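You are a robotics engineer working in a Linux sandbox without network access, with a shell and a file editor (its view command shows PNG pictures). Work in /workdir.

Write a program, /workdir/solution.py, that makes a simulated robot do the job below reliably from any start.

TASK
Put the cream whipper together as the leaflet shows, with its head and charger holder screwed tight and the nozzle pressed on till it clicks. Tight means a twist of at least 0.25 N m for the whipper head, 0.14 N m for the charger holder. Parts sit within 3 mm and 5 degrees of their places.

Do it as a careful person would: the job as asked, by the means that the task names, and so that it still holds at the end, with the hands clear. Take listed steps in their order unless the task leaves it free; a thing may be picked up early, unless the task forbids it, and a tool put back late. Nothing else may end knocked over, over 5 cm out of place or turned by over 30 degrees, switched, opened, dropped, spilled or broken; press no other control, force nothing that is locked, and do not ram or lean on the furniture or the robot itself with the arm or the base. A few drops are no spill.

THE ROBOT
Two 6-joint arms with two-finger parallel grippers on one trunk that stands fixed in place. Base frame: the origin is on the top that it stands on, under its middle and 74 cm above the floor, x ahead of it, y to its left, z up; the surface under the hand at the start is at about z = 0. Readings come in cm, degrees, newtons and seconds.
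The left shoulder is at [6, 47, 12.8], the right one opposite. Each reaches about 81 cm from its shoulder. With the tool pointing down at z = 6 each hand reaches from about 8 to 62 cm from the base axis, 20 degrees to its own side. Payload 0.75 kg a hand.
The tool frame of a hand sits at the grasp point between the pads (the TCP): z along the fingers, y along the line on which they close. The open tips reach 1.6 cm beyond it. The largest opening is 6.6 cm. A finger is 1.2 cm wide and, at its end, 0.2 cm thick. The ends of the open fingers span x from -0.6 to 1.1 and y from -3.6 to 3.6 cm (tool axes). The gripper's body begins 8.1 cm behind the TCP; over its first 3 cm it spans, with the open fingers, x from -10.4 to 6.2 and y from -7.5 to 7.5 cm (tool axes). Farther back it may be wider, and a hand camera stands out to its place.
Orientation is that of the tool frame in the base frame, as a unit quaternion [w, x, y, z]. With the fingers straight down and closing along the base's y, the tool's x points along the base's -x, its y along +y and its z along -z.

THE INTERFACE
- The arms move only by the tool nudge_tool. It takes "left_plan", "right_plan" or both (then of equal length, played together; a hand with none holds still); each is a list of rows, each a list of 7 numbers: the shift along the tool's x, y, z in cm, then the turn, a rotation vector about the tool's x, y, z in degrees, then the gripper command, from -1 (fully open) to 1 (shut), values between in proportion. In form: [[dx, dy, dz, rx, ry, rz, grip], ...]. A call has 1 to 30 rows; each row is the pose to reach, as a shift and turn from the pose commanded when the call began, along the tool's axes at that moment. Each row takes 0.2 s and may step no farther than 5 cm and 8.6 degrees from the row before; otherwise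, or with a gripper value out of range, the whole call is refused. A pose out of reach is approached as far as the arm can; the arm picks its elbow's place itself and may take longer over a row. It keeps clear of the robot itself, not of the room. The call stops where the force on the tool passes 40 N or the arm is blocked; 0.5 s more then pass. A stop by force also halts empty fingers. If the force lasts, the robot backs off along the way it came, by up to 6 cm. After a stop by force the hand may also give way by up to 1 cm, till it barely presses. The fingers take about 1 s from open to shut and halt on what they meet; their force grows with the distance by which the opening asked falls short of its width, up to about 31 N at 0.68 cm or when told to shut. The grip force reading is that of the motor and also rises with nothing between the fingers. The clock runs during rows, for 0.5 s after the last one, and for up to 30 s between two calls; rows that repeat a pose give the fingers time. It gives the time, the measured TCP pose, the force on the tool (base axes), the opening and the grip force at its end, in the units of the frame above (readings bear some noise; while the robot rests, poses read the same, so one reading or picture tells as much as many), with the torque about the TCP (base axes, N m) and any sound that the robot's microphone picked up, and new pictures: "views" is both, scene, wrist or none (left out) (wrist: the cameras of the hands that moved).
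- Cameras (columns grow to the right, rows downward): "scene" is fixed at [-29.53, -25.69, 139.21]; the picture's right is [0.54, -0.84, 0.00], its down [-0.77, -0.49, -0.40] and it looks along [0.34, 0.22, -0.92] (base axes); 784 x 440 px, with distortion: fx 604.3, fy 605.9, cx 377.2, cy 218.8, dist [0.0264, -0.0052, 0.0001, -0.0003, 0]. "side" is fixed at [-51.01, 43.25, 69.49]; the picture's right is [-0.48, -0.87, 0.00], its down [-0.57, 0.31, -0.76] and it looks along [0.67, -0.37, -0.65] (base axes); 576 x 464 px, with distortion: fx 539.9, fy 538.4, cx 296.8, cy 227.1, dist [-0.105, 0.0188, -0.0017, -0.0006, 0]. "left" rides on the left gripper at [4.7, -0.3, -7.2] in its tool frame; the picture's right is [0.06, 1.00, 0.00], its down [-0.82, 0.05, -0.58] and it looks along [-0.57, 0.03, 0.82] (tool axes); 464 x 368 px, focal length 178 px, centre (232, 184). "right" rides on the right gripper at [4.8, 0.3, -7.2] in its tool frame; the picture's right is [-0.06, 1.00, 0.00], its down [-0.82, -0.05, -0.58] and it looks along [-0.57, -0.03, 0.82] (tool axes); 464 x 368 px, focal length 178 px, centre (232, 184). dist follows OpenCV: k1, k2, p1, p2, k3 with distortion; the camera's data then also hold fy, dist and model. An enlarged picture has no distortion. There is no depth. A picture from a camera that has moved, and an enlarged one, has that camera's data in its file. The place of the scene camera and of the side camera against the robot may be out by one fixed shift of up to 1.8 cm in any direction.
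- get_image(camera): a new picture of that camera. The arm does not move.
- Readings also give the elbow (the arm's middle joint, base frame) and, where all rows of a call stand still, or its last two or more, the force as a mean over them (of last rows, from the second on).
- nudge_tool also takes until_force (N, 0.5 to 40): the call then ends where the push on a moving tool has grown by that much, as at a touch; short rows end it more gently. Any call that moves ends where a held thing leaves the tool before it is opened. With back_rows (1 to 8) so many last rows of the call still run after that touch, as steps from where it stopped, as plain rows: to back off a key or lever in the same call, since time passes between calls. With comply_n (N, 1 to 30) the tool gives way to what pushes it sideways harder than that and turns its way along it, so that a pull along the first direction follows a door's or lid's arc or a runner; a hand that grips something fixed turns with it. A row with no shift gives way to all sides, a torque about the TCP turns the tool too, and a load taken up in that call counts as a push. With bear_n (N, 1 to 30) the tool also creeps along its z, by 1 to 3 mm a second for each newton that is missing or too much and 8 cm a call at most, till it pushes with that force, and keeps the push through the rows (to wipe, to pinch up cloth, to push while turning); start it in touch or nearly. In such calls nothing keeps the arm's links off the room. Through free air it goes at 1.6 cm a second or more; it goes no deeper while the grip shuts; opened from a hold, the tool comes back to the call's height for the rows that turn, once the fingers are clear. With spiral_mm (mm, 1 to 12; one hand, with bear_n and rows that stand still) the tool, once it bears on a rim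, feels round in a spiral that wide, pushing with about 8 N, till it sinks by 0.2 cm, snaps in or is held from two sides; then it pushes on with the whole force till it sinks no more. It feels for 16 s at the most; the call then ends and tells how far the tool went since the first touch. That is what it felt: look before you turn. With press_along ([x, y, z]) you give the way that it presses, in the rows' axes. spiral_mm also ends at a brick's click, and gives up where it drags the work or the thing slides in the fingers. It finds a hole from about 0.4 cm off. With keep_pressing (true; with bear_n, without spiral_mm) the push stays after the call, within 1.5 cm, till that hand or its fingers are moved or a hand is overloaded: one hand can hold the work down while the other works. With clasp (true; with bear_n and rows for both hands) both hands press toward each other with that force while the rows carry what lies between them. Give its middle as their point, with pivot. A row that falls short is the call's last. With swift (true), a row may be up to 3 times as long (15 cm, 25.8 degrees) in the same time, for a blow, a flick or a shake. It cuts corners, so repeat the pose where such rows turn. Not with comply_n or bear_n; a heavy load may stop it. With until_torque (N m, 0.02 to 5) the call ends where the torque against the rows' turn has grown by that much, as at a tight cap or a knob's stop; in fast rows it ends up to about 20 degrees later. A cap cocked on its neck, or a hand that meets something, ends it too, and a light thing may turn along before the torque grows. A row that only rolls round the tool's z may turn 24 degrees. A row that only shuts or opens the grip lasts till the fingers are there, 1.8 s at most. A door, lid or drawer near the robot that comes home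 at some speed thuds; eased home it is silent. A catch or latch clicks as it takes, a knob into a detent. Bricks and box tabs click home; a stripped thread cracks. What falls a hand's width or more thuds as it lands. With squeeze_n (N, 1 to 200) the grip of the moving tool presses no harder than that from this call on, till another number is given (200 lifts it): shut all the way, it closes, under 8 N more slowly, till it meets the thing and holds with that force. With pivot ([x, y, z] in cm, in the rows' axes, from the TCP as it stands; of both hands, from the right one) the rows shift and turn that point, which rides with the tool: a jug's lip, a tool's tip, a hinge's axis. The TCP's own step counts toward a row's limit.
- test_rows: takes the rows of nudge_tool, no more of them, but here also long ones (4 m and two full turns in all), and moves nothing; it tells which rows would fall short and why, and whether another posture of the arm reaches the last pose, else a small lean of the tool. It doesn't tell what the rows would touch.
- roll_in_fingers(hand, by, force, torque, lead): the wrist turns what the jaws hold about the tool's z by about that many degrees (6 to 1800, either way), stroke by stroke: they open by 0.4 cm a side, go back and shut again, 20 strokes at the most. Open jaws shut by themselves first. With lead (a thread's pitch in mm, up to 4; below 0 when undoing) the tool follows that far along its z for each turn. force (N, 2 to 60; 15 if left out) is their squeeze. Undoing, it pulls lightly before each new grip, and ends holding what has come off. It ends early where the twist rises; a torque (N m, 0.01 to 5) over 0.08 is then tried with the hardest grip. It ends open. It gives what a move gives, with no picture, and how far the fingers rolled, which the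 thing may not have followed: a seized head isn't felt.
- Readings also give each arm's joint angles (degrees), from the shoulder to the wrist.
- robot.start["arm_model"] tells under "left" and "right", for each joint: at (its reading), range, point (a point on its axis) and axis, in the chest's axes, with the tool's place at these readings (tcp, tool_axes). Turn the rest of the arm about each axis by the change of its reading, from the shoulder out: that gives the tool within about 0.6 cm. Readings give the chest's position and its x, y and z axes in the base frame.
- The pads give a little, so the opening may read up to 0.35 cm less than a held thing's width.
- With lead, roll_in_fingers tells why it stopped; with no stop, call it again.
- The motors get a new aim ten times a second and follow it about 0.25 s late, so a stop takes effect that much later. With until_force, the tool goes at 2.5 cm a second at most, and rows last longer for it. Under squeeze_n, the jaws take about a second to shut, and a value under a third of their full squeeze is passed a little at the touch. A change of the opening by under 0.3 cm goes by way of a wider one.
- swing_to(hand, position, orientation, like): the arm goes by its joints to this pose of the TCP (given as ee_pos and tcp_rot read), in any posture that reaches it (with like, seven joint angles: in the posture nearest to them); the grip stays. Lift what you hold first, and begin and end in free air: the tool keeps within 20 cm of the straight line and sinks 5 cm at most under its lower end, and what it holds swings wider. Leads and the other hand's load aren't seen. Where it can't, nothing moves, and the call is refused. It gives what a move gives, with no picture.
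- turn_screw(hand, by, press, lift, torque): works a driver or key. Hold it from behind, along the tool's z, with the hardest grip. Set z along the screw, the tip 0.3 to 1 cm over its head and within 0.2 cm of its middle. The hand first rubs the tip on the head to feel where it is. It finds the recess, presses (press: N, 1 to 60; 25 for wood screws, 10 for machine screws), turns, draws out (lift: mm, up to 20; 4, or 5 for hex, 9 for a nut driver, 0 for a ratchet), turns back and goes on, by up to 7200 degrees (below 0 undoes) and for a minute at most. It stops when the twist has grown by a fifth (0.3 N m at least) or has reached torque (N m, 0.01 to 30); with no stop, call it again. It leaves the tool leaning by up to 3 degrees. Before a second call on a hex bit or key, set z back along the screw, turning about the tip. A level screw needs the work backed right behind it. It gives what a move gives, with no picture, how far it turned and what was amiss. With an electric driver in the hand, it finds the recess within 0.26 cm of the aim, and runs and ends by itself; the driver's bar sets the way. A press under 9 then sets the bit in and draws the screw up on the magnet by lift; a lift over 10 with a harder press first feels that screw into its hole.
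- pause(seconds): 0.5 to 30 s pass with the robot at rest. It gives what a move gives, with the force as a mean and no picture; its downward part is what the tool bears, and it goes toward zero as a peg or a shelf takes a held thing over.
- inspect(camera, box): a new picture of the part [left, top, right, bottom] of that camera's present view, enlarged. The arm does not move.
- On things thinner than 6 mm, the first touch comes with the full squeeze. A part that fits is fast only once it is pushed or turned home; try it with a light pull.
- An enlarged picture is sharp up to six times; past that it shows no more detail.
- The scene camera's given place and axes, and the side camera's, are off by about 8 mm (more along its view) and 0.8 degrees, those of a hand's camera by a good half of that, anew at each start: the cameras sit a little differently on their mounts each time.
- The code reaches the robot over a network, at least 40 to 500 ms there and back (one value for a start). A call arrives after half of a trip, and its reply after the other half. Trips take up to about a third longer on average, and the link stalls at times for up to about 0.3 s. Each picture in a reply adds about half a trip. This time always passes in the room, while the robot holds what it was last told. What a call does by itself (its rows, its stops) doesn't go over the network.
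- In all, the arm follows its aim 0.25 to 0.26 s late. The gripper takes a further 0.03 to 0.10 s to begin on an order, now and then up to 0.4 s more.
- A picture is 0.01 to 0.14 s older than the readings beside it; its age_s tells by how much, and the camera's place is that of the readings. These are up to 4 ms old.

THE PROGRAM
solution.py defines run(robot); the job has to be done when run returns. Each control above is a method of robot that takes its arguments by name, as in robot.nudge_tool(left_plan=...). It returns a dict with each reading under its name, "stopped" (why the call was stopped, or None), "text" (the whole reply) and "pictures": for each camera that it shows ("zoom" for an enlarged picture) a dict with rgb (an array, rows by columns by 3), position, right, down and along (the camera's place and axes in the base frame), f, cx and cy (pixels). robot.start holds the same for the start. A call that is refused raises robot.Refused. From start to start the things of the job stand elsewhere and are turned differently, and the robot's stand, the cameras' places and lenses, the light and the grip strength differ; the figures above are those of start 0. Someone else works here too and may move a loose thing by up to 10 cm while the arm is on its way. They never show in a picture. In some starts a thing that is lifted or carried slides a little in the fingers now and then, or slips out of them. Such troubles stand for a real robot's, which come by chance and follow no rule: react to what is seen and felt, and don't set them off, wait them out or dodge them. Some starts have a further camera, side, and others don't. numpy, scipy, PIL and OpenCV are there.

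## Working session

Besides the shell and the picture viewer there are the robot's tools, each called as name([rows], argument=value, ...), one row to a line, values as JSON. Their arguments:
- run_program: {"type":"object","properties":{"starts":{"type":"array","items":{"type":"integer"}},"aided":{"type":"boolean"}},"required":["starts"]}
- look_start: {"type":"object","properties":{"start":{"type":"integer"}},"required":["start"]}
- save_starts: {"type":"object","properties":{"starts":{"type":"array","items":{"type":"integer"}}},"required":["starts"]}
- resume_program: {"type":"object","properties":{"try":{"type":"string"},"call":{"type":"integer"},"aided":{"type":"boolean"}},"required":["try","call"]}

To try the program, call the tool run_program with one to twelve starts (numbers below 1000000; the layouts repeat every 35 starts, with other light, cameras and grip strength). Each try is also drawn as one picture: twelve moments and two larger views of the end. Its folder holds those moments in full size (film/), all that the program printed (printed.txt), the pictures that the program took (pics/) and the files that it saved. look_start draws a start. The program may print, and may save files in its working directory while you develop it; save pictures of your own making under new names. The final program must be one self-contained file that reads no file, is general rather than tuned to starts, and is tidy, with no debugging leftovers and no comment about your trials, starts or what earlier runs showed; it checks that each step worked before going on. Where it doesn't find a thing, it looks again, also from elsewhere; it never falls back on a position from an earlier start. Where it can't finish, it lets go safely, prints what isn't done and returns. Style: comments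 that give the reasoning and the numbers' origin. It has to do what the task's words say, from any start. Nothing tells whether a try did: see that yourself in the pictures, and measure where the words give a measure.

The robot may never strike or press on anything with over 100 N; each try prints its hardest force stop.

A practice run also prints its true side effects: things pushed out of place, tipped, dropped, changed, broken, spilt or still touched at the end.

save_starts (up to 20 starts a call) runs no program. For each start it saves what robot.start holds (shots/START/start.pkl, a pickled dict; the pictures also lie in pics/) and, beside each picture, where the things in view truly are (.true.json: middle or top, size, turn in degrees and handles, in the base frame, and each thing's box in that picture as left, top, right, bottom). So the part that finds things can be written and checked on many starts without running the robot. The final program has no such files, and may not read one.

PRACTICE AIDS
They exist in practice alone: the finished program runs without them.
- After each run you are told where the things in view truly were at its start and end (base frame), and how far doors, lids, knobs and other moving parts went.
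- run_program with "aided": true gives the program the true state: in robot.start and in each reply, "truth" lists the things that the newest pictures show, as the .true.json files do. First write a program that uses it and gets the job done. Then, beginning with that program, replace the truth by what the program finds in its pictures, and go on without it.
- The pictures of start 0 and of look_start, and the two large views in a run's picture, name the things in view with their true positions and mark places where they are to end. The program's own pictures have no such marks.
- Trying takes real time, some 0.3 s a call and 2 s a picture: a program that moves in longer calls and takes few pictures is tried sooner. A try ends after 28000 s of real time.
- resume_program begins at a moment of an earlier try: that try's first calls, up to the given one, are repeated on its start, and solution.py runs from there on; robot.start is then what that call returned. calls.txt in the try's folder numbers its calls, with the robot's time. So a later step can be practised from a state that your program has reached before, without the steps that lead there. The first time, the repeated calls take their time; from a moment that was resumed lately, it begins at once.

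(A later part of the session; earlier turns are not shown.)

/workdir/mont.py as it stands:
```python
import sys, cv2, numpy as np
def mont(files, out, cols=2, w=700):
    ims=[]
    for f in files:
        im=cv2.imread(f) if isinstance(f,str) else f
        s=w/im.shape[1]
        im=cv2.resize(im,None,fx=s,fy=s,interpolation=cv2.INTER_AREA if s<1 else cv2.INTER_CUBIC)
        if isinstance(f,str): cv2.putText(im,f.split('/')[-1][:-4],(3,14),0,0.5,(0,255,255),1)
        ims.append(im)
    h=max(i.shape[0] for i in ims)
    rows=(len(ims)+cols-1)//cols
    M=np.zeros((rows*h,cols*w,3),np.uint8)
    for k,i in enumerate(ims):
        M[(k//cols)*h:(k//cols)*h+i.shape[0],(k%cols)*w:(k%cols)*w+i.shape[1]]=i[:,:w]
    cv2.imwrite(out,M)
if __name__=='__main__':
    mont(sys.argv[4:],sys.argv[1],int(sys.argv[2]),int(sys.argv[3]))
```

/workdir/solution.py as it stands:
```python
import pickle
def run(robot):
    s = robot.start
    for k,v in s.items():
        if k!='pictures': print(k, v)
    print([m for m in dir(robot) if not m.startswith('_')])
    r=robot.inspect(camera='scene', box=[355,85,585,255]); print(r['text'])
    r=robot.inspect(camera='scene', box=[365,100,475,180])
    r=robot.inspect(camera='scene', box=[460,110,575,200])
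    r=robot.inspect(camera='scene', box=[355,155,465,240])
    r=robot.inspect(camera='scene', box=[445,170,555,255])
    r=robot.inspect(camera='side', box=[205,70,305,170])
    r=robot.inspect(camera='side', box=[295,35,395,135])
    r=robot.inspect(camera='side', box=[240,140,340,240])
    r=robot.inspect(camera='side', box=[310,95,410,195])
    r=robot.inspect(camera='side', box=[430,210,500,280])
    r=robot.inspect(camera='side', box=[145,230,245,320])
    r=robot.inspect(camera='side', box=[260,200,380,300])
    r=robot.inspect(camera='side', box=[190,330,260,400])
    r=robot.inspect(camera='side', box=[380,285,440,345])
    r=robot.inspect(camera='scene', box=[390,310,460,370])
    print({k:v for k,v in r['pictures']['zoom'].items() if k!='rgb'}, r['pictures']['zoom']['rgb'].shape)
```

View /workdir/v/a.png

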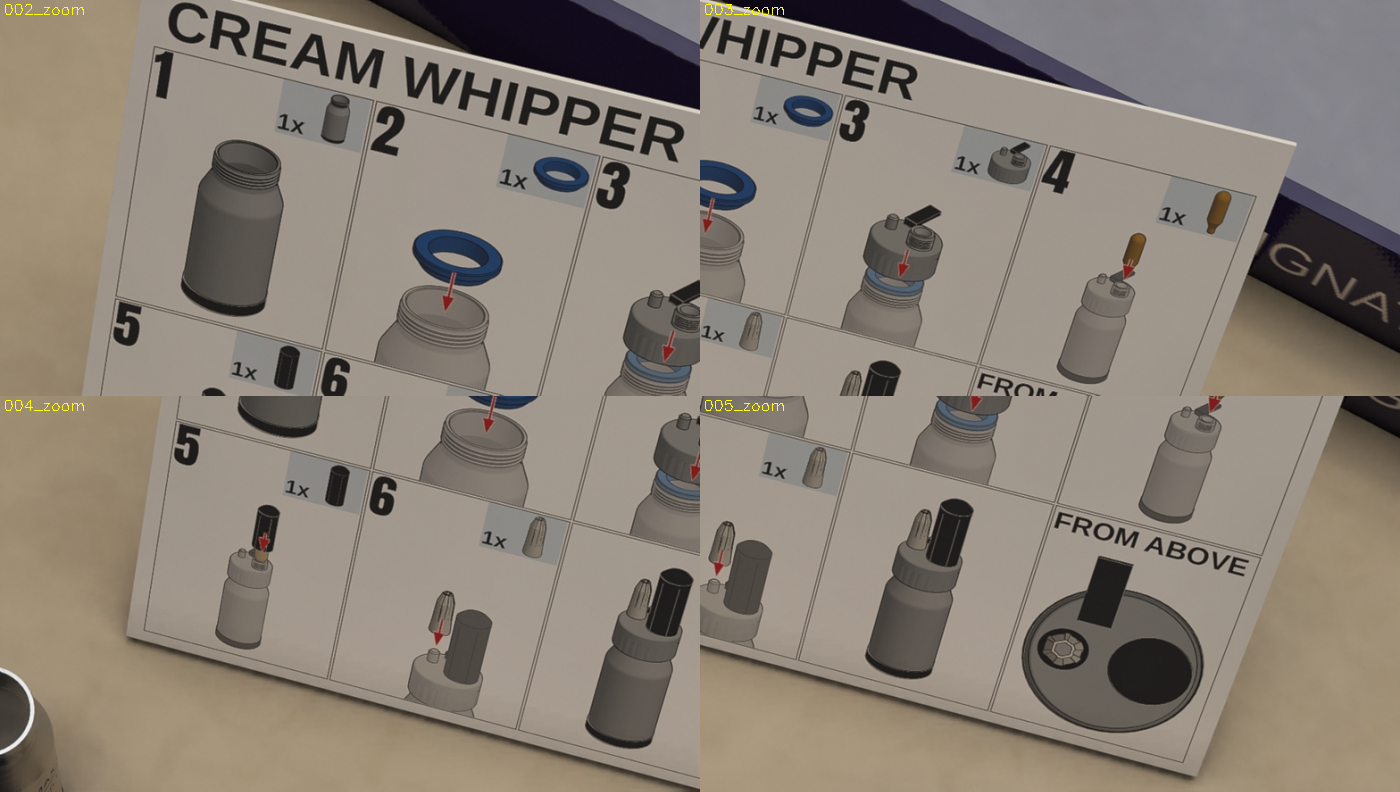

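View /workdir/v/b.png

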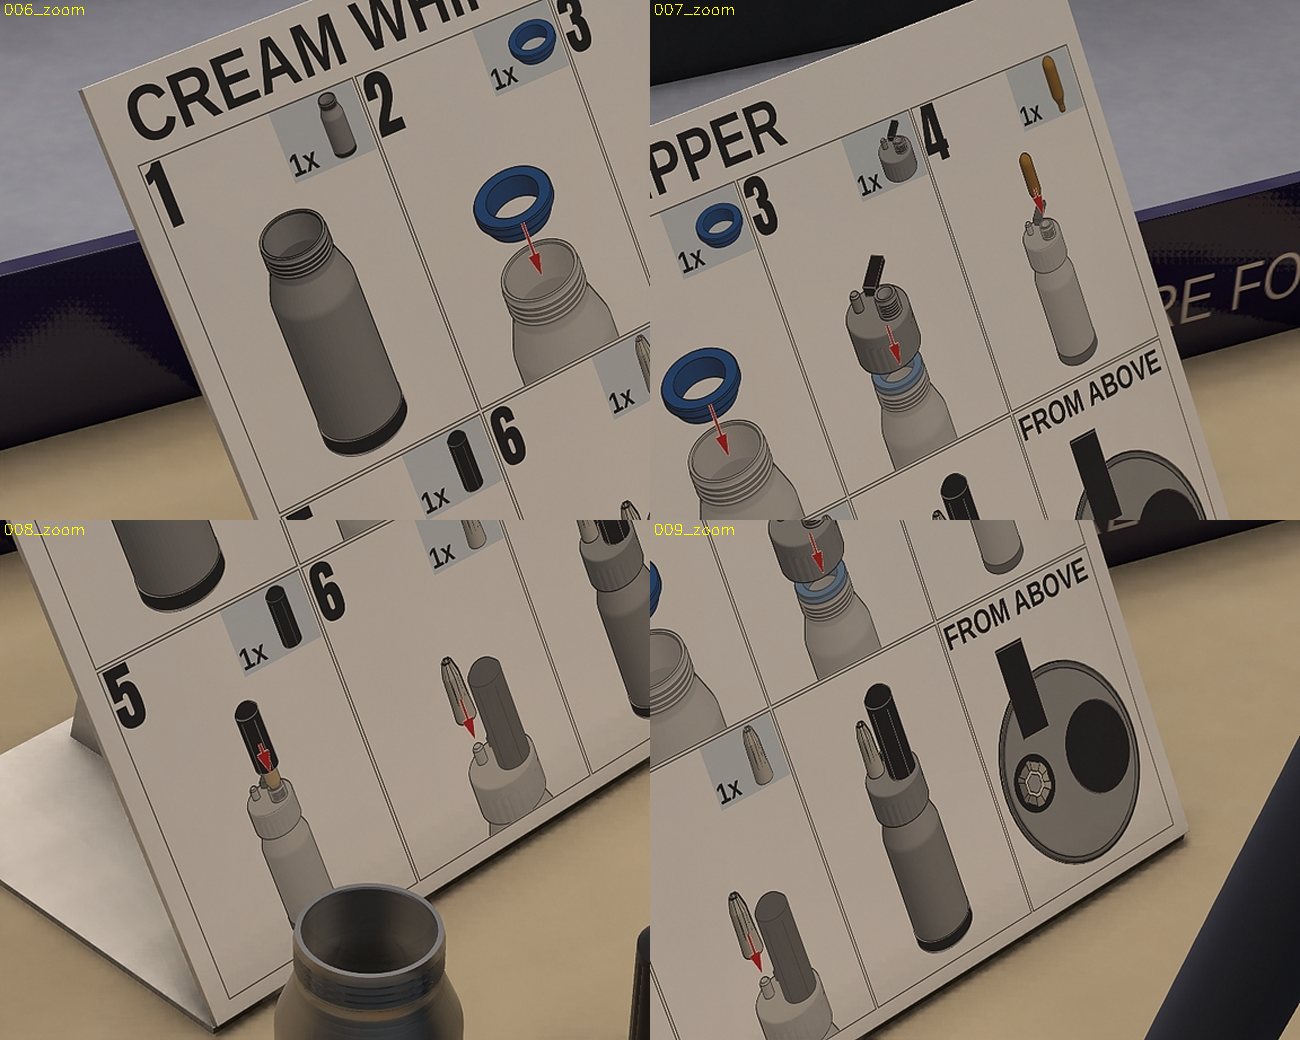

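View /workdir/v/c.png

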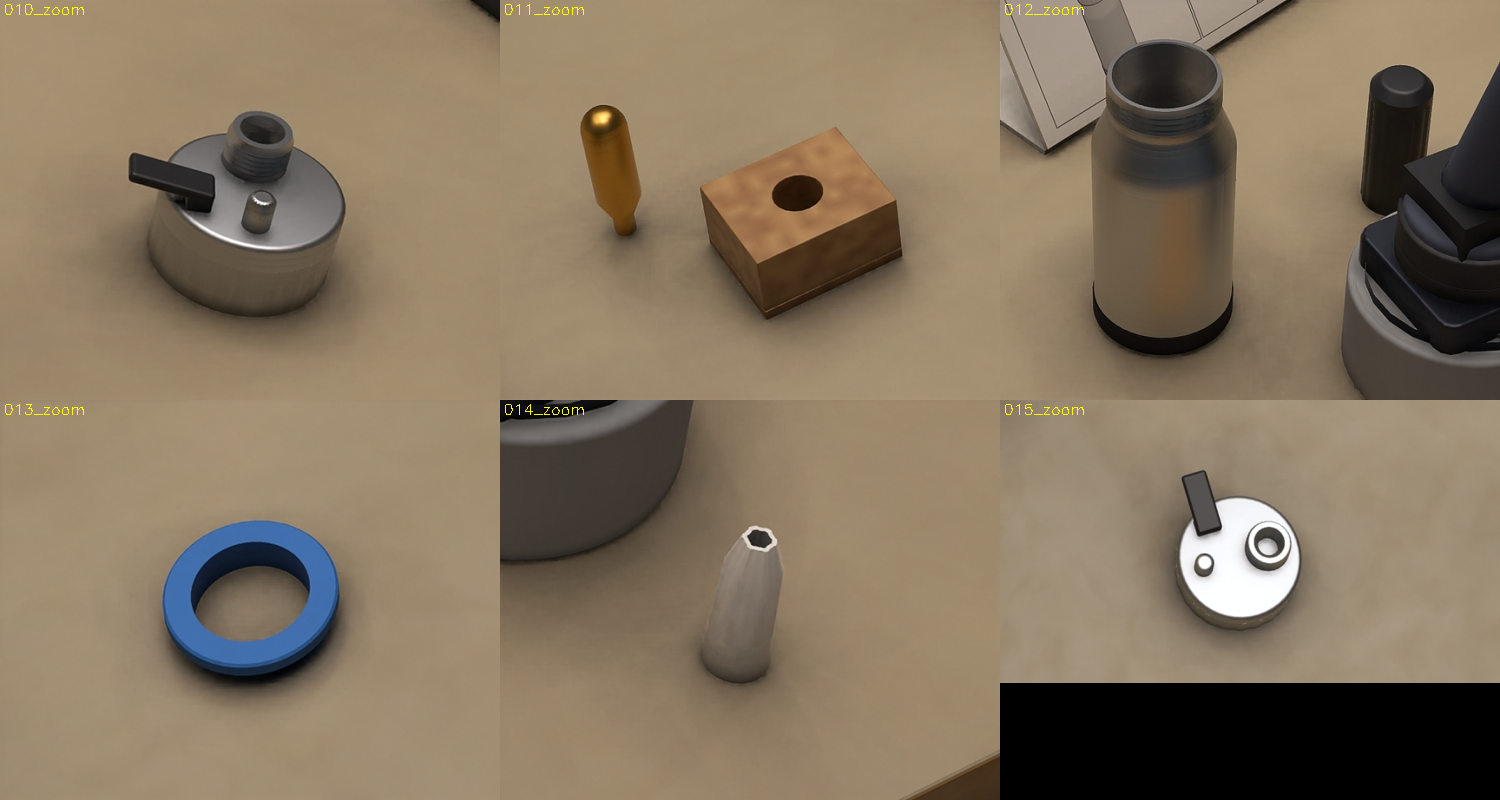

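```bash
cd /workdir; cat > tr.py <<'EOF'
import json,glob,pickle
def truth(s):
    T={}
    for f in glob.glob(f'shots/{s}/pics/*.true.json'):
        for t in json.load(open(f))['things']:
            T[t['name']]=t
    return T
if __name__=='__main__':
  for s in range(20):
    T=truth(s); st=pickle.load(open(f'shots/{s}/start.pkl','rb'))
    print(s, list(st['pictures']), st['left_ee_pos'], st['right_ee_pos'], st['chest position'], st['arm_model']['left']['point'][0])
    for k,t in sorted(T.items()): print('    ',k,t['centre'],t['size'],t['yaw'],t['tilt'])
EOF
python3 tr.py; python3 mont.py v/a.png 2 784 shots/{1,2,3,4,5,6}/pics/000_scene.png;  python3 mont.py v/b.png 2 784 shots/{7,8,9,10,11,12}/pics/000_scene.png; python3 mont.py v/c.png 2 784 shots/{13,14,15,16,17,18,19}/pics/000_scene.png
```

```text
0 ['scene', 'right', 'left', 'side'] [29.61, 34.23, 36.65] [30.08, -47.0, 32.51] [-0.01, 0.01, 12.79] [6.0, 47.0, -4.8]
     charger block [14.0, 25.0, 1.6] [6.0, 5.0, 3.2] -84.0 0
     charger holder [9.8, -3.1, 3.6] [2.9, 2.9, 7.2] -84.0 0
     espresso cup [46.0, 36.0, 2.8] [8.4, 6.0, 5.6] -90.0 0
     gas charger [18.4, 30.9, 3.3] [1.8, 1.8, 6.5] 87.0 0
     whipper bottle [8.6, 9.9, 6.7] [6.2, 6.2, 13.4] 1.0 0
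     whipper gasket [-3.2, 28.9, 0.6] [4.7, 4.7, 1.1] -168.0 0
     whipper head [-0.8, -19.5, 2.2] [5.8, 7.1, 4.4] -41.0 0
     whipper nozzle [-9.5, -0.7, 2.2] [1.8, 1.7, 4.4] -45.0 0
1 ['scene', 'right', 'left', 'side'] [32.29, 26.56, 24.99] [30.08, -47.03, 32.52] [-0.0, -0.0, 12.79] [6.0, 47.0, -4.8]
     charger block [6.0, -25.0, 1.6] [6.0, 5.0, 3.2] 96.0 0
     charger holder [29.5, 23.5, 3.6] [2.9, 2.9, 7.2] -65.0 0
     gas charger [19.2, -25.2, 3.3] [1.8, 1.8, 6.5] -78.0 0
     whipper bottle [9.1, 13.2, 6.7] [6.2, 6.2, 13.4] -127.0 0
     whipper gasket [13.4, -3.0, 0.6] [4.7, 4.7, 1.1] 26.0 0
     whipper head [24.2, 10.1, 2.2] [5.8, 7.1, 4.4] 123.0 0
     whipper nozzle [6.9, -15.6, 2.2] [1.8, 1.7, 4.4] -89.0 0
2 ['scene', 'right', 'left', 'side'] [39.66, 47.06, 27.1] [30.92, -41.6, 27.66] [0.01, 0.0, 12.79] [6.0, 47.0, -4.8]
     charger holder [10.5, -6.8, 3.6] [2.9, 2.9, 7.2] 100.0 0
     gas charger [13.0, -11.3, 3.3] [1.8, 1.8, 6.5] 44.0 0
     whipper bottle [22.7, -14.5, 6.7] [6.2, 6.2, 13.4] 108.0 0
     whipper gasket [20.0, -5.0, 0.6] [4.7, 4.7, 1.1] 110.0 0
     whipper head [21.5, 17.7, 2.2] [5.8, 7.1, 4.4] -29.0 0
     whipper nozzle [4.8, 24.4, 2.2] [1.8, 1.7, 4.4] -32.0 0
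3 ['scene', 'right', 'left', 'side'] [33.17, 11.99, 24.89] [34.6, -23.28, 25.01] [-0.01, -0.01, 12.79] [6.0, 47.0, -4.8]
     charger block [19.0, 20.0, 1.6] [6.0, 5.0, 3.2] -84.0 0
     charger holder [27.5, -17.5, 3.6] [2.9, 2.9, 7.2] 114.0 0
     espresso cup [51.0, 31.0, 2.8] [8.4, 6.0, 5.6] -90.0 0
     gas charger [-0.2, 14.6, 3.3] [1.8, 1.8, 6.5] -25.0 0
     leaflet [43.7, -5.7, 13.3] [42.0, 19.3, 26.5] -88.0 0
     whipper bottle [10.3, -1.8, 6.7] [6.2, 6.2, 13.4] -49.0 0
     whipper gasket [8.4, 11.9, 0.6] [4.7, 4.7, 1.1] 21.0 0
     whipper head [17.0, -13.0, 2.2] [5.8, 7.1, 4.4] -11.0 0
     whipper nozzle [4.2, -14.7, 2.2] [1.8, 1.7, 4.4] 99.0 0
4 ['scene', 'right', 'left', 'side'] [32.24, 39.32, 27.3] [30.05, -46.97, 32.51] [0.02, 0.01, 12.8] [6.0, 47.0, -4.8]
     charger holder [18.5, 31.1, 3.6] [2.9, 2.9, 7.2] -49.0 0
     gas charger [14.0, 7.8, 3.3] [1.8, 1.8, 6.5] 143.0 0
     whipper bottle [19.4, 0.8, 6.7] [6.2, 6.2, 13.4] 87.0 0
     whipper gasket [11.2, -10.8, 0.6] [4.7, 4.7, 1.1] 159.0 0
     whipper head [2.4, 15.1, 2.2] [5.8, 7.1, 4.4] -118.0 0
     whipper nozzle [20.9, 12.8, 2.2] [1.8, 1.7, 4.4] 57.0 0
5 ['scene', 'right', 'left', 'side'] [30.12, 18.53, 25.02] [34.61, -7.05, 24.86] [-0.01, 0.01, 12.82] [6.0, 47.0, -4.8]
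     charger block [19.0, 20.0, 1.6] [6.0, 5.0, 3.2] -84.0 0
     charger holder [5.9, -14.1, 3.6] [2.9, 2.9, 7.2] 143.0 0
     espresso cup [51.0, 31.0, 2.8] [8.4, 6.0, 5.6] -90.0 0
     gas charger [5.9, 22.2, 3.3] [1.8, 1.8, 6.5] 142.0 0
     leaflet [42.8, 1.9, 13.3] [42.0, 19.3, 26.5] -99.0 0
     whipper bottle [14.9, -1.4, 6.7] [6.2, 6.2, 13.4] -131.0 0
     whipper gasket [8.6, 8.8, 0.6] [4.7, 4.7, 1.1] -119.0 0
     whipper head [-1.6, 14.3, 2.2] [5.8, 7.1, 4.4] 136.0 0
     whipper nozzle [24.4, -10.8, 2.2] [1.8, 1.7, 4.4] -93.0 0
6 ['scene', 'right', 'left', 'side'] [30.07, 47.03, 32.48] [32.72, -48.13, 33.71] [-0.02, -0.01, 12.8] [6.0, 47.0, -4.8]
     charger holder [4.7, -10.9, 3.6] [2.9, 2.9, 7.2] -18.0 0
     espresso cup [51.0, 21.0, 2.8] [8.4, 6.0, 5.6] -90.0 0
     gas charger [9.3, 6.2, 3.3] [1.8, 1.8, 6.5] -153.0 0
     whipper bottle [14.6, -20.1, 6.7] [6.2, 6.2, 13.4] -94.0 0
     whipper gasket [23.6, -13.4, 0.6] [4.7, 4.7, 1.1] 18.0 0
     whipper head [-2.4, -19.5, 2.2] [5.8, 7.1, 4.4] 170.0 0
     whipper nozzle [24.1, -1.0, 2.2] [1.8, 1.7, 4.4] -99.0 0
7 ['scene', 'right', 'left', 'side'] [35.04, 41.12, 31.91] [30.08, -46.97, 32.49] [-0.01, -0.01, 12.78] [6.0, 47.0, -4.8]
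     charger holder [22.0, 19.9, 3.6] [2.9, 2.9, 7.2] -66.0 0
     gas charger [4.7, -20.1, 3.3] [1.8, 1.8, 6.5] -105.0 0
     whipper bottle [7.5, 10.6, 6.7] [6.2, 6.2, 13.4] 117.0 0
     whipper gasket [13.6, -18.2, 0.6] [4.7, 4.7, 1.1] -114.0 0
     whipper head [13.3, -1.3, 2.2] [5.8, 7.1, 4.4] -66.0 0
     whipper nozzle [6.7, 28.2, 2.2] [1.8, 1.7, 4.4] -31.0 0
8 ['scene', 'right', 'left', 'side'] [39.64, 46.94, 26.92] [32.56, -40.86, 27.46] [0.01, -0.01, 12.8] [6.0, 47.0, -4.8]
     charger block [19.0, 20.0, 1.6] [6.0, 5.0, 3.2] -84.0 0
     charger holder [24.5, -30.8, 3.6] [2.9, 2.9, 7.2] 133.0 0
     espresso cup [51.0, 31.0, 2.8] [8.4, 6.0, 5.6] -90.0 0
     gas charger [15.2, 13.0, 3.3] [1.8, 1.8, 6.5] 21.0 0
     leaflet [39.1, -4.1, 13.3] [42.0, 19.3, 26.5] -106.0 0
     whipper bottle [1.4, -16.0, 6.7] [6.2, 6.2, 13.4] 131.0 0
     whipper gasket [14.3, -2.0, 0.6] [4.7, 4.7, 1.1] -76.0 0
     whipper head [8.5, 11.7, 2.2] [5.8, 7.1, 4.4] 177.0 0
     whipper nozzle [13.0, -21.7, 2.2] [1.8, 1.7, 4.4] -160.0 0
9 ['scene', 'right', 'left', 'side'] [31.71, 15.54, 27.7] [27.22, -9.63, 28.36] [-0.0, -0.0, 12.82] [6.0, 47.0, -4.8]
     charger block [1.0, -20.0, 1.6] [6.0, 5.0, 3.2] 96.0 0
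     charger holder [20.4, 17.5, 3.6] [2.9, 2.9, 7.2] -70.0 0
     gas charger [24.1, 6.1, 3.3] [1.8, 1.8, 6.5] 128.0 0
     whipper bottle [10.6, -11.9, 6.7] [6.2, 6.2, 13.4] -111.0 0
     whipper gasket [19.7, -0.5, 0.6] [4.7, 4.7, 1.1] -106.0 0
     whipper head [8.2, 20.7, 2.2] [5.8, 7.1, 4.4] -77.0 0
     whipper nozzle [-1.6, 11.5, 2.2] [1.8, 1.7, 4.4] -71.0 0
10 ['scene', 'right', 'left', 'side'] [30.05, 46.99, 32.51] [24.24, -34.11, 36.49] [-0.02, -0.0, 12.77] [6.0, 47.0, -4.8]
     charger holder [9.6, -19.5, 3.6] [2.9, 2.9, 7.2] 18.0 0
     espresso cup [46.0, 26.0, 2.8] [8.4, 6.0, 5.6] -90.0 0
     gas charger [7.8, -0.9, 3.3] [1.8, 1.8, 6.5] -117.0 0
     leaflet [39.8, -15.1, 13.3] [42.0, 19.3, 26.5] -79.0 0
     whipper bottle [2.1, -10.2, 6.7] [6.2, 6.2, 13.4] 73.0 0
     whipper gasket [18.9, -2.2, 0.6] [4.7, 4.7, 1.1] 68.0 0
     whipper head [4.9, -29.2, 2.2] [5.8, 7.1, 4.4] 36.0 0
     whipper nozzle [14.4, -28.2, 2.2] [1.8, 1.7, 4.4] 78.0 0
11 ['scene', 'right', 'left', 'side'] [30.08, 46.98, 32.51] [24.68, -33.76, 36.66] [0.0, 0.0, 12.8] [6.0, 47.0, -4.8]
     charger holder [23.4, -35.2, 3.6] [2.9, 2.9, 7.2] 98.0 0
     espresso cup [51.0, 21.0, 2.8] [8.4, 6.0, 5.6] -90.0 0
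     gas charger [8.3, -5.9, 3.3] [1.8, 1.8, 6.5] -79.0 0
     leaflet [41.2, -9.0, 13.3] [42.0, 19.3, 26.5] -95.0 0
     whipper bottle [3.5, -31.0, 6.7] [6.2, 6.2, 13.4] 95.0 0
     whipper gasket [19.5, -18.8, 0.6] [4.7, 4.7, 1.1] 109.0 0
     whipper head [-2.0, -13.2, 2.2] [5.8, 7.1, 4.4] -174.0 0
     whipper nozzle [18.0, -3.1, 2.2] [1.8, 1.7, 4.4] 156.0 0
12 ['scene', 'right', 'left', 'side'] [31.15, 47.79, 32.54] [30.08, -46.98, 32.52] [-0.0, 0.02, 12.82] [6.0, 47.0, -4.8]
     charger holder [22.1, 8.8, 3.6] [2.9, 2.9, 7.2] -100.0 0
     gas charger [17.8, -0.4, 3.3] [1.8, 1.8, 6.5] -52.0 0
     whipper bottle [8.5, 27.0, 6.7] [6.2, 6.2, 13.4] -99.0 0
     whipper gasket [-2.8, 11.4, 0.6] [4.7, 4.7, 1.1] -103.0 0
     whipper head [13.9, 8.2, 2.2] [5.8, 7.1, 4.4] -85.0 0
     whipper nozzle [1.9, 21.3, 2.2] [1.8, 1.7, 4.4] -78.0 0
13 ['scene', 'right', 'left', 'side'] [30.01, 47.0, 32.47] [32.88, -47.0, 35.29] [0.01, -0.01, 12.8] [6.0, 47.0, -4.8]
     charger holder [4.4, -9.3, 3.6] [2.9, 2.9, 7.2] -56.0 0
     gas charger [23.1, -28.6, 3.3] [1.8, 1.8, 6.5] -3.0 0
     whipper bottle [1.9, -16.3, 6.7] [6.2, 6.2, 13.4] -83.0 0
     whipper gasket [18.0, -15.2, 0.6] [4.7, 4.7, 1.1] -39.0 0
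     whipper head [14.8, 20.6, 2.2] [5.8, 7.1, 4.4] -73.0 0
     whipper nozzle [13.5, -7.6, 2.2] [1.8, 1.7, 4.4] -97.0 0
14 ['scene', 'right', 'left', 'side'] [39.71, 47.12, 30.65] [35.91, -38.02, 31.27] [0.01, 0.02, 12.81] [6.0, 47.0, -4.8]
     charger holder [10.8, -4.1, 3.6] [2.9, 2.9, 7.2] 52.0 0
     gas charger [5.2, -14.4, 3.3] [1.8, 1.8, 6.5] 87.0 0
     whipper bottle [20.0, -9.0, 6.7] [6.2, 6.2, 13.4] -129.0 0
     whipper gasket [2.4, -22.5, 0.6] [4.7, 4.7, 1.1] -89.0 0
     whipper head [15.2, -22.6, 2.2] [5.8, 7.1, 4.4] -140.0 0
     whipper nozzle [10.9, 16.8, 2.2] [1.8, 1.7, 4.4] 100.0 0
15 ['scene', 'right', 'left', 'side'] [26.75, 23.21, 33.01] [30.07, -47.0, 32.51] [0.01, 0.0, 12.81] [6.0, 47.0, -4.8]
     charger block [19.0, 30.0, 1.6] [6.0, 5.0, 3.2] -84.0 0
     charger holder [4.2, -10.0, 3.6] [2.9, 2.9, 7.2] -177.0 0
     espresso cup [51.0, 41.0, 2.8] [8.4, 6.0, 5.6] -90.0 0
     gas charger [8.7, 6.1, 3.3] [1.8, 1.8, 6.5] -72.0 0
     leaflet [46.6, 10.0, 13.3] [42.0, 19.3, 26.5] -91.0 0
     whipper bottle [20.2, 11.9, 6.7] [6.2, 6.2, 13.4] -98.0 0
     whipper gasket [9.6, 16.2, 0.6] [4.7, 4.7, 1.1] 137.0 0
     whipper head [18.3, -7.2, 2.2] [5.8, 7.1, 4.4] -66.0 0
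     whipper nozzle [29.0, -2.1, 2.2] [1.8, 1.7, 4.4] 174.0 0
16 ['scene', 'right', 'left', 'side'] [39.59, 47.1, 24.54] [41.0, -41.31, 25.05] [0.0, -0.01, 12.79] [6.0, 47.0, -4.8]
     charger holder [20.3, -9.6, 3.6] [2.9, 2.9, 7.2] -119.0 0
     gas charger [18.9, 5.1, 3.3] [1.8, 1.8, 6.5] 126.0 0
     whipper bottle [6.5, -10.0, 6.7] [6.2, 6.2, 13.4] -140.0 0
     whipper gasket [29.0, -5.2, 0.6] [4.7, 4.7, 1.1] -42.0 0
     whipper head [18.6, -19.8, 2.2] [5.8, 7.1, 4.4] 108.0 0
     whipper nozzle [9.5, 1.0, 2.2] [1.8, 1.7, 4.4] 90.0 0
17 ['scene', 'right', 'left', 'side'] [34.81, 42.52, 25.05] [28.79, -2.11, 24.78] [0.02, -0.01, 12.77] [6.0, 47.0, -4.8]
     charger block [19.0, 30.0, 1.6] [6.0, 5.0, 3.2] -84.0 0
     charger holder [15.3, -15.7, 3.6] [2.9, 2.9, 7.2] 76.0 0
     espresso cup [51.0, 41.0, 2.8] [8.4, 6.0, 5.6] -90.0 0
     gas charger [9.6, 18.7, 3.3] [1.8, 1.8, 6.5] 136.0 0
     leaflet [35.3, -2.5, 13.3] [42.0, 19.3, 26.5] -84.0 0
     whipper bottle [8.8, 7.6, 6.7] [6.2, 6.2, 13.4] 170.0 0
     whipper gasket [17.8, 16.5, 0.6] [4.7, 4.7, 1.1] 29.0 0
     whipper head [13.3, -7.2, 2.2] [5.8, 7.1, 4.4] -132.0 0
     whipper nozzle [-3.6, 12.1, 2.2] [1.8, 1.7, 4.4] -123.0 0
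18 ['scene', 'right', 'left', 'side'] [39.7, 46.99, 30.84] [37.19, -45.18, 31.39] [0.0, 0.02, 12.8] [6.0, 47.0, -4.8]
     charger holder [26.9, -11.1, 3.6] [2.9, 2.9, 7.2] -149.0 0
     gas charger [20.7, -13.4, 3.3] [1.8, 1.8, 6.5] -100.0 0
     whipper bottle [17.8, -35.8, 6.7] [6.2, 6.2, 13.4] 121.0 0
     whipper gasket [14.6, -16.3, 0.6] [4.7, 4.7, 1.1] -93.0 0
     whipper head [11.4, 17.1, 2.2] [5.8, 7.1, 4.4] 131.0 0
     whipper nozzle [4.2, 21.9, 2.2] [1.8, 1.7, 4.4] -19.0 0
19 ['scene', 'right', 'left', 'side'] [30.01, 47.07, 32.48] [29.57, -43.32, 34.28] [-0.01, 0.02, 12.79] [6.0, 47.0, -4.8]
     charger block [11.0, -30.0, 1.6] [6.0, 5.0, 3.2] 96.0 0
     charger holder [26.6, 2.3, 3.6] [2.9, 2.9, 7.2] -175.0 0
     gas charger [6.9, -15.5, 3.3] [1.8, 1.8, 6.5] -106.0 0
     whipper bottle [23.7, -16.0, 6.7] [6.2, 6.2, 13.4] 8.0 0
     whipper gasket [27.5, -25.3, 0.6] [4.7, 4.7, 1.1] -169.0 0
     whipper head [34.5, -13.7, 2.2] [5.8, 7.1, 4.4] -51.0 0
     whipper nozzle [3.0, 7.4, 2.2] [1.8, 1.7, 4.4] 106.0 0
```

View /workdir/v/a.png

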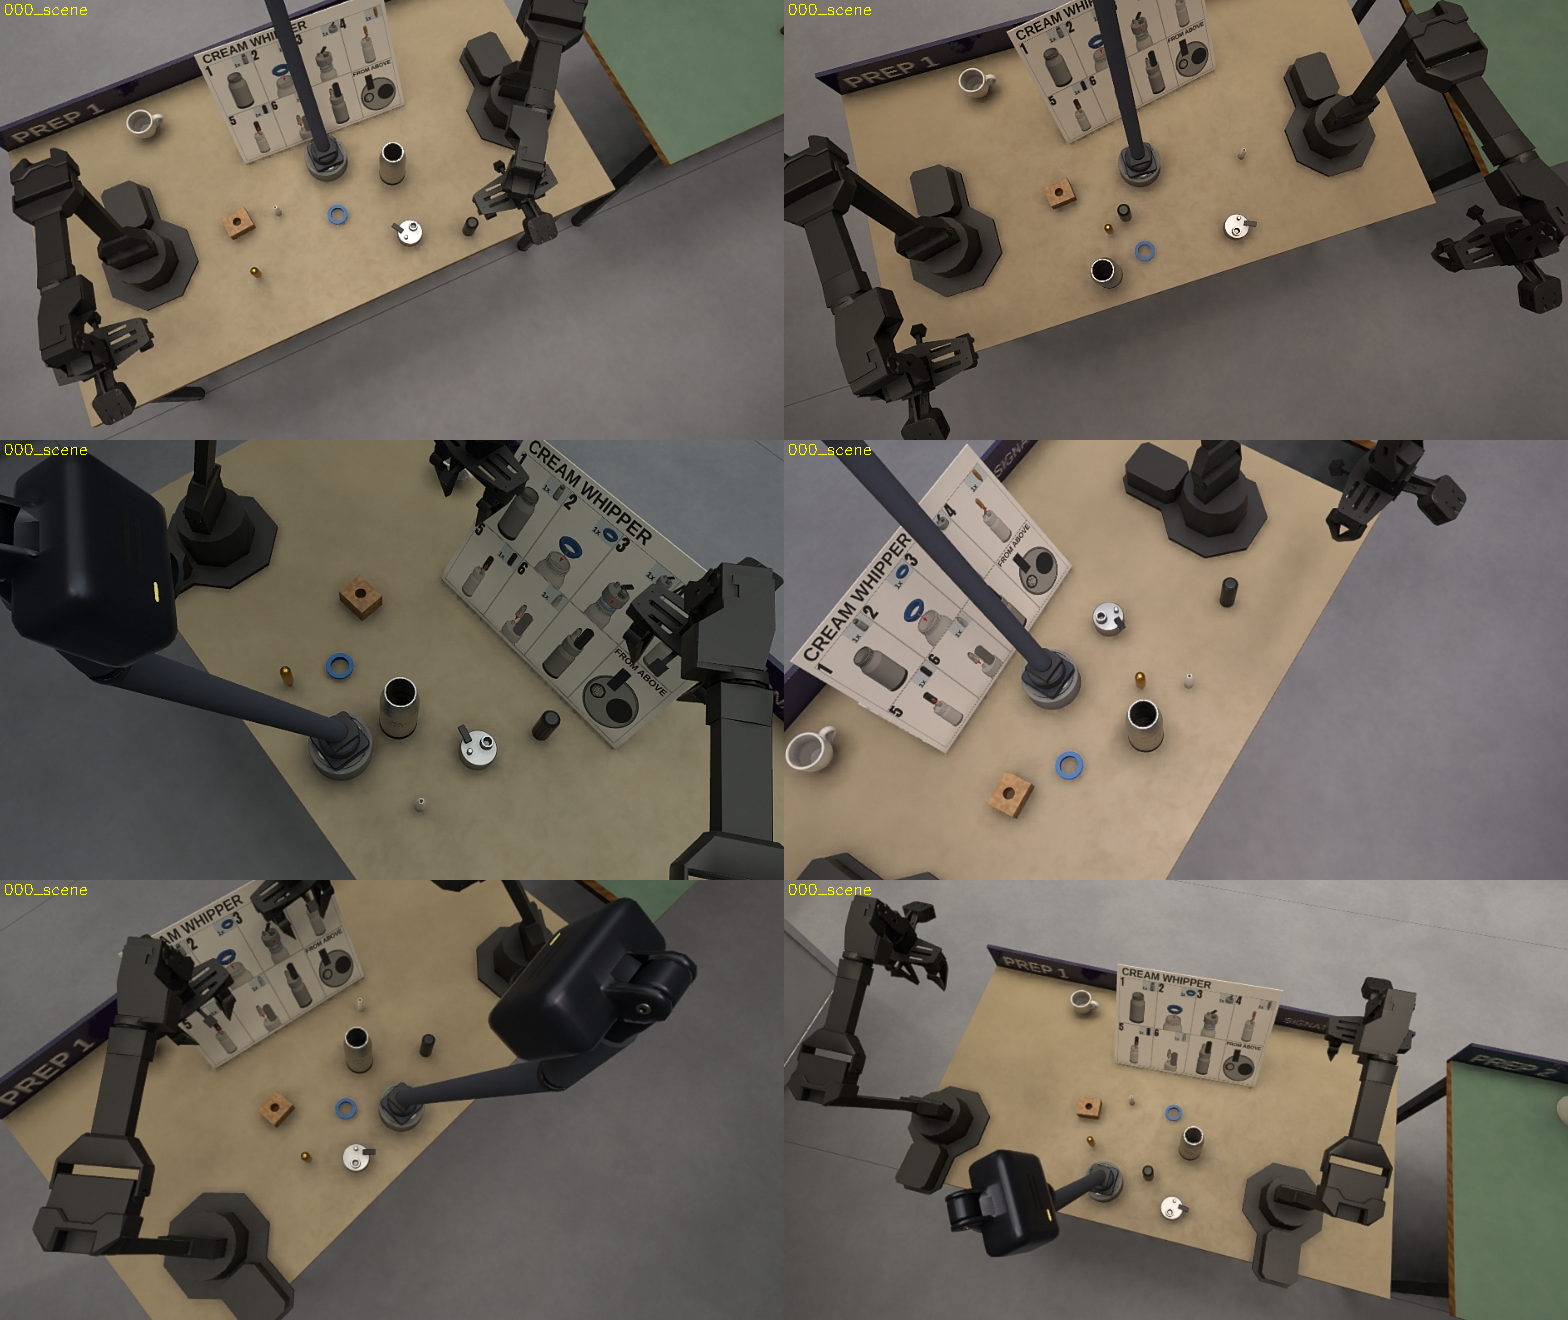

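View /workdir/v/b.png

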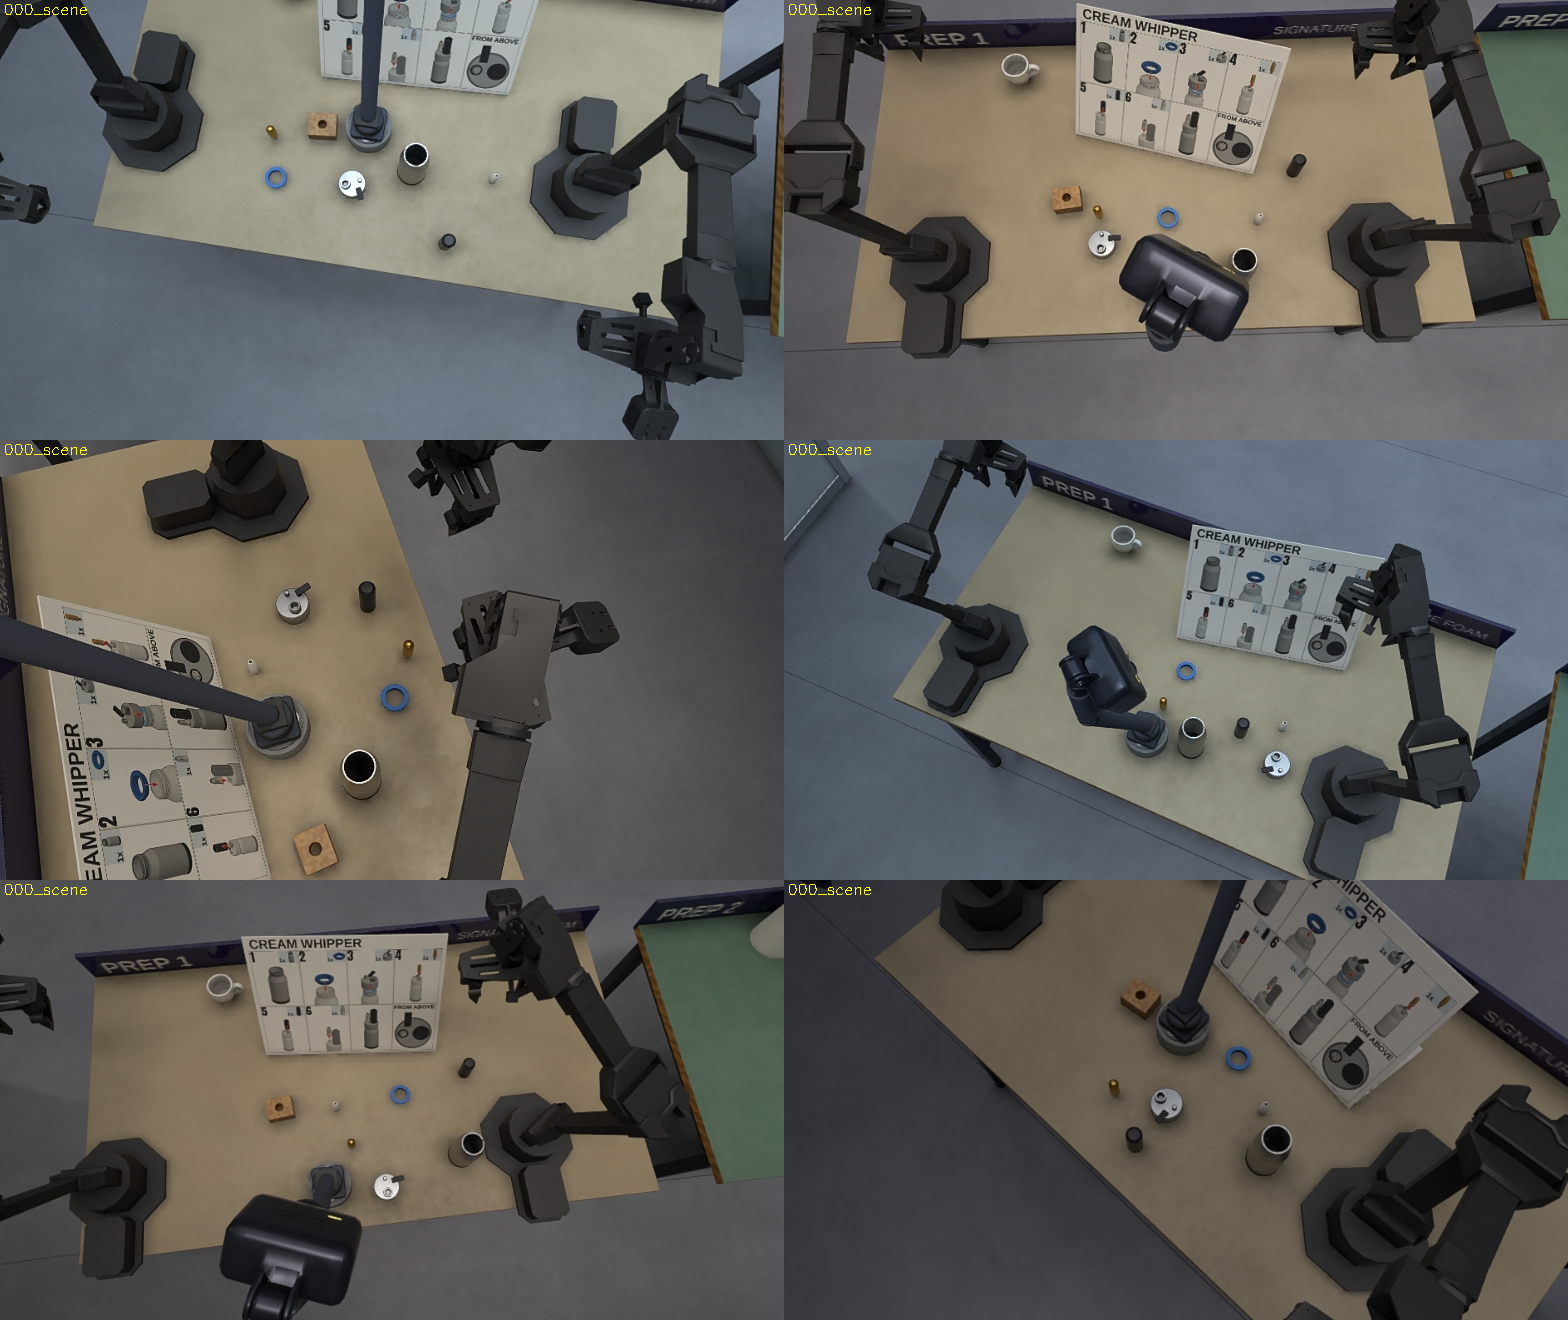

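```bash
cd /workdir
mkdir -p src; cat > src/base0.py <<'EOF'
import numpy as np, cv2, pickle
from scipy.spatial.transform import Rotation as Rot
np.set_printoptions(precision=2, suppress=True, linewidth=160)
A = np.array
def q2R(q): return Rot.from_quat([q[1], q[2], q[3], q[0]]).as_matrix()
def R2q(R):
    x, y, z, w = Rot.from_matrix(R).as_quat(); return [float(w), float(x), float(y), float(z)]
def rv(R): return np.degrees(Rot.from_matrix(R).as_rotvec())
def ex(v): return Rot.from_rotvec(np.radians(v)).as_matrix()
def down(az, lean=0):
    a = np.radians(az); o = A([np.cos(a), np.sin(a), 0]); z = A([0, 0, -1.]); x = -o
    R = np.c_[x, np.cross(z, x), z]
    return R @ ex([0, -lean, 0])
class Bot:
    def __init__(s, robot):
        s.r = robot; s.s = robot.start; s.grip = {'left': -1, 'right': -1}; s.log = []
    def call(s, name, **k):
        r = getattr(s.r, name)(**k)
        if 'left_ee_pos' in r: s.s = r
        return r
    def pose(s, h): return A(s.s[h + '_ee_pos']), q2R(s.s[h + '_tcp_rot'])
    def rel(s, h, dp, dR=np.eye(3), step=3., hold=0, **k):
        p, R = s.pose(h); d = R.T @ A(dp, float); w = R.T @ rv(dR)
        n = int(max(1, np.ceil(np.linalg.norm(d) / step), np.ceil(np.linalg.norm(w) / 8)))
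        rows = [[*(d * i / n), *(w * i / n), s.grip[h]] for i in range(1, n + 1)]
        rows += [rows[-1]] * hold
        return s.call('nudge_tool', **{h + '_plan': [[float(x) for x in r] for r in rows]}, **k)
    def go(s, h, p, R, n=1, **k):
        for i in range(n):
            p0, R0 = s.pose(h)
            r = s.rel(h, A(p) - p0, R @ R0.T, **k)
            p0, R0 = s.pose(h)
            print(' go', h, 't', r['time'], 'err', p0 - p, rv(R0 @ R.T), 'F', r[h + '_force'], r[h + '_wrist_torque'], r['stopped'])
        return r
    def keep(s, tag, r): s.log.append((tag, r)); pickle.dump(s.log, open('log.pkl', 'wb'))
EOF
cat > src/e1.py <<'EOF'
def run(robot):
    b = Bot(robot); h='left'
    r = b.go(h, [20, 30, 25], down(-50), n=3); print(r['text'])
    b.keep('a', b.rel(h, [0,0,0], views='both'))
    r=robot.inspect(camera='left', box=[150,110,330,230]); b.keep('z', r)
    r = b.go(h, [15, 22, 20], down(-50), n=3)
    b.keep('b', b.rel(h, [0,0,0], views='both'))
    for d in ([.1,0,0],[.1,0,0],[.1,0,0],[.1,0,0],[-.1,0,0],[-.1,0,0],[-.1,0,0],[-.1,0,0],[-.1,0,0],[0,.2,0],[0,.2,0],[0,.2,0],[0,-.2,0],[0,-.2,0],[0,-.2,0],[0,0,.2],[0,0,.2],[0,0,.2],[0,0,.2],[0,0,-.2],[0,0,-.2],[0,0,-.2],[0,0,-.2]):
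        p,R=b.pose(h); r=b.rel(h,d); p1,R1=b.pose(h); print(d, p1-p, rv(R1@R.T), r[h+'_force'], r[h+'_joint angles'])
    r = b.go(h, [15, 22, 20], down(-140), n=2)
    b.keep('c', b.rel(h, [0,0,0], views='both'))
    r = b.go(h, [15, 22, 20], down(-230), n=2)
    b.keep('d', b.rel(h, [0,0,0], views='both'))
    b.grip[h]=1
    b.keep('e', b.rel(h, [0,0,0], views='wrist'))
    r=robot.inspect(camera='left', box=[150,110,330,230]); b.keep('z', r)
    print(robot.test_rows(left_plan=[[0,0,-40,0,0,0,1]]))
EOF
cat src/base0.py src/e1.py > solution.py
```

```text
(no output)
```

run_program(starts=[15], aided=true)

```text
start 15: the program ran to its end; ended at 44 s after 41 calls; force stops 0; side effects: none; picture: runs/003_start15/film.png
truly, at the start (base frame, cm): whipper bottle middle [20.2, 11.9, 6.7], turned -98.0 degrees; whipper gasket middle [9.6, 16.2, 0.6], turned 137.0 degrees; gas charger middle [8.7, 6.1, 3.3], turned -72.0 degrees; whipper head middle [18.3, -7.2, 2.2], turned -66.0 degrees; charger holder middle [4.2, -10.0, 3.6], turned -177.0 degrees; whipper nozzle middle [29.0, -2.1, 2.2], turned 174.0 degrees; charger block middle [19.0, 30.0, 1.6], turned -84.0 degrees; leaflet middle [46.6, 10.0, 13.3], turned -91.0 degrees; espresso cup middle [51.0, 41.0, 2.8], turned -90.0 degrees
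truly, at the end (base frame, cm): whipper bottle middle [20.2, 11.9, 6.7], turned -98.0 degrees; whipper gasket middle [9.6, 16.2, 0.6], turned 137.0 degrees; gas charger middle [8.7, 6.1, 3.3], turned -72.0 degrees; whipper head middle [18.3, -7.2, 2.2], turned -66.0 degrees; charger holder middle [4.2, -10.0, 3.6], turned -177.0 degrees; whipper nozzle middle [29.0, -2.1, 2.2], turned 174.0 degrees; charger block middle [19.0, 30.0, 1.6], turned -84.0 degrees; leaflet middle [46.6, 10.0, 13.3], turned -91.0 degrees
22] [0. 0. 0.] [-1.3, 5.1, -5.2] [70.6, -17.3, 0.0, 113.2, -0.4, 84.7, 20.6]
[0, 0, 0.2] [0.02 0.   0.16] [ 0.1  -0.05 -0.1 ] [-2.0, 5.5, -4.3] [70.6, -17.3, 0.0, 113.0, -0.4, 84.9, 20.6]
[0, 0, -0.2] [-0.05 -0.02  0.04] [0. 0. 0.] [-0.4, 2.6, -0.1] [70.7, -17.3, 0.0, 112.9, -0.4, 85.0, 20.7]
[0, 0, -0.2] [ 0.03 -0.15 -0.01] [-0.41 -0.06 -0.  ] [-0.7, 1.5, 2.0] [70.7, -17.3, 0.0, 112.9, -0.4, 84.6, 20.7]
[0, 0, -0.2] [ 0.03 -0.05 -0.11] [-0.2  -0.16 -0.  ] [1.0, -2.2, 4.6] [70.7, -17.3, 0.0, 113.1, -0.4, 84.2, 20.7]
[0, 0, -0.2] [-0.01 -0.03 -0.08] [0. 0. 0.] [0.4, -0.2, 4.8] [70.7, -17.3, 0.0, 113.2, -0.4, 84.0, 20.7]
 go left t 34.1 err [-0.05 -0.03 -0.15] [ 0.18  0.19 -0.12] F [-0.1, -0.9, 3.9] [0.26, 0.0, -0.01] None
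 go left t 35.0 err [-0.01 -0.01 -0.17] [ 0.32  0.12 -0.27] F [-0.3, -2.1, 1.5] [-0.01, 0.1, -0.01] None
 go left t 39.3 err [ 0.05  0.   -0.2 ] [0.15 0.06 0.71] F [1.7, -3.9, -0.2] [-0.2, -0.09, 0.02] None
 go left t 40.2 err [ 0.03  0.05 -0.16] [ 0.41  0.06 -0.16] F [1.5, -3.0, -2.3] [-0.22, -0.09, -0.02] None
{'stopped': None, 'text': 'left hand would fall short: row 1 (row 1: joint 5 at its end (1 is at the shoulder); short by 19.1 cm and 0.0 degrees; no clear posture reaches the last pose from here)', 'left hand would fall short': 'row 1 (row 1: joint 5 at its end (1 is at the shoulder); short by 19.1 cm and 0.0 degrees; no clear posture reaches the last pose from here)', 'truth': [{'name': 'whipper bottle', 'centre': [20.2, 11.9, 6.7], 'size': [6.2, 6.2, 13.4], 'yaw': -98.0, 'tilt': 0, 'foot_top_z': [0.0, 13.4]}, {'name': 'whipper gasket', 'centre': [9.6, 16.2, 0.6], 'size': [4.7, 4.7, 1.1], 'yaw': 137.0, 'tilt': 0, 'foot_top_z': [0.0, 1.1]}, {'name': 'gas charger', 'centre': [8.7, 6.1, 3.3], 'size': [1.8, 1.8, 6.5], 'yaw': -72.0, 'tilt': 0, 'foot_top_z': [0.0, 6.5]}, {'name': 'whipper head', 'centre': [18.3, -7.2, 2.2], 'size': [5.8, 7.1, 4.4], 'yaw': -66.0, 'tilt': 0, 'foot_top_z': [0.0, 4.4]}, {'name': 'charger holder', 'centre': [4.2, -10.0, 3.6], 'size': [2.9, 2.9, 7.2], 'yaw': -177.0, 'tilt': 0, 'foot_top_z': [0.0, 7.2]}, {'name': 'whipper nozzle', 'centre': [29.0, -2.1, 2.2], 'size': [1.8, 1.7, 4.4], 'yaw': 174.0, 'tilt': 0, 'foot_top_z': [0.0, 4.4]}, {'name': 'charger block', 'centre': [19.0, 30.0, 1.6], 'size': [6.0, 5.0, 3.2], 'yaw': -84.0, 'tilt': 0, 'foot_top_z': [0.0, 3.2]}, {'name': 'leaflet', 'centre': [46.6, 10.0, 13.3], 'size': [42.0, 19.3, 26.5], 'yaw': -91.0, 'tilt': 0, 'foot_top_z': [0.0, 26.5]}], 'pictures': {}}
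```

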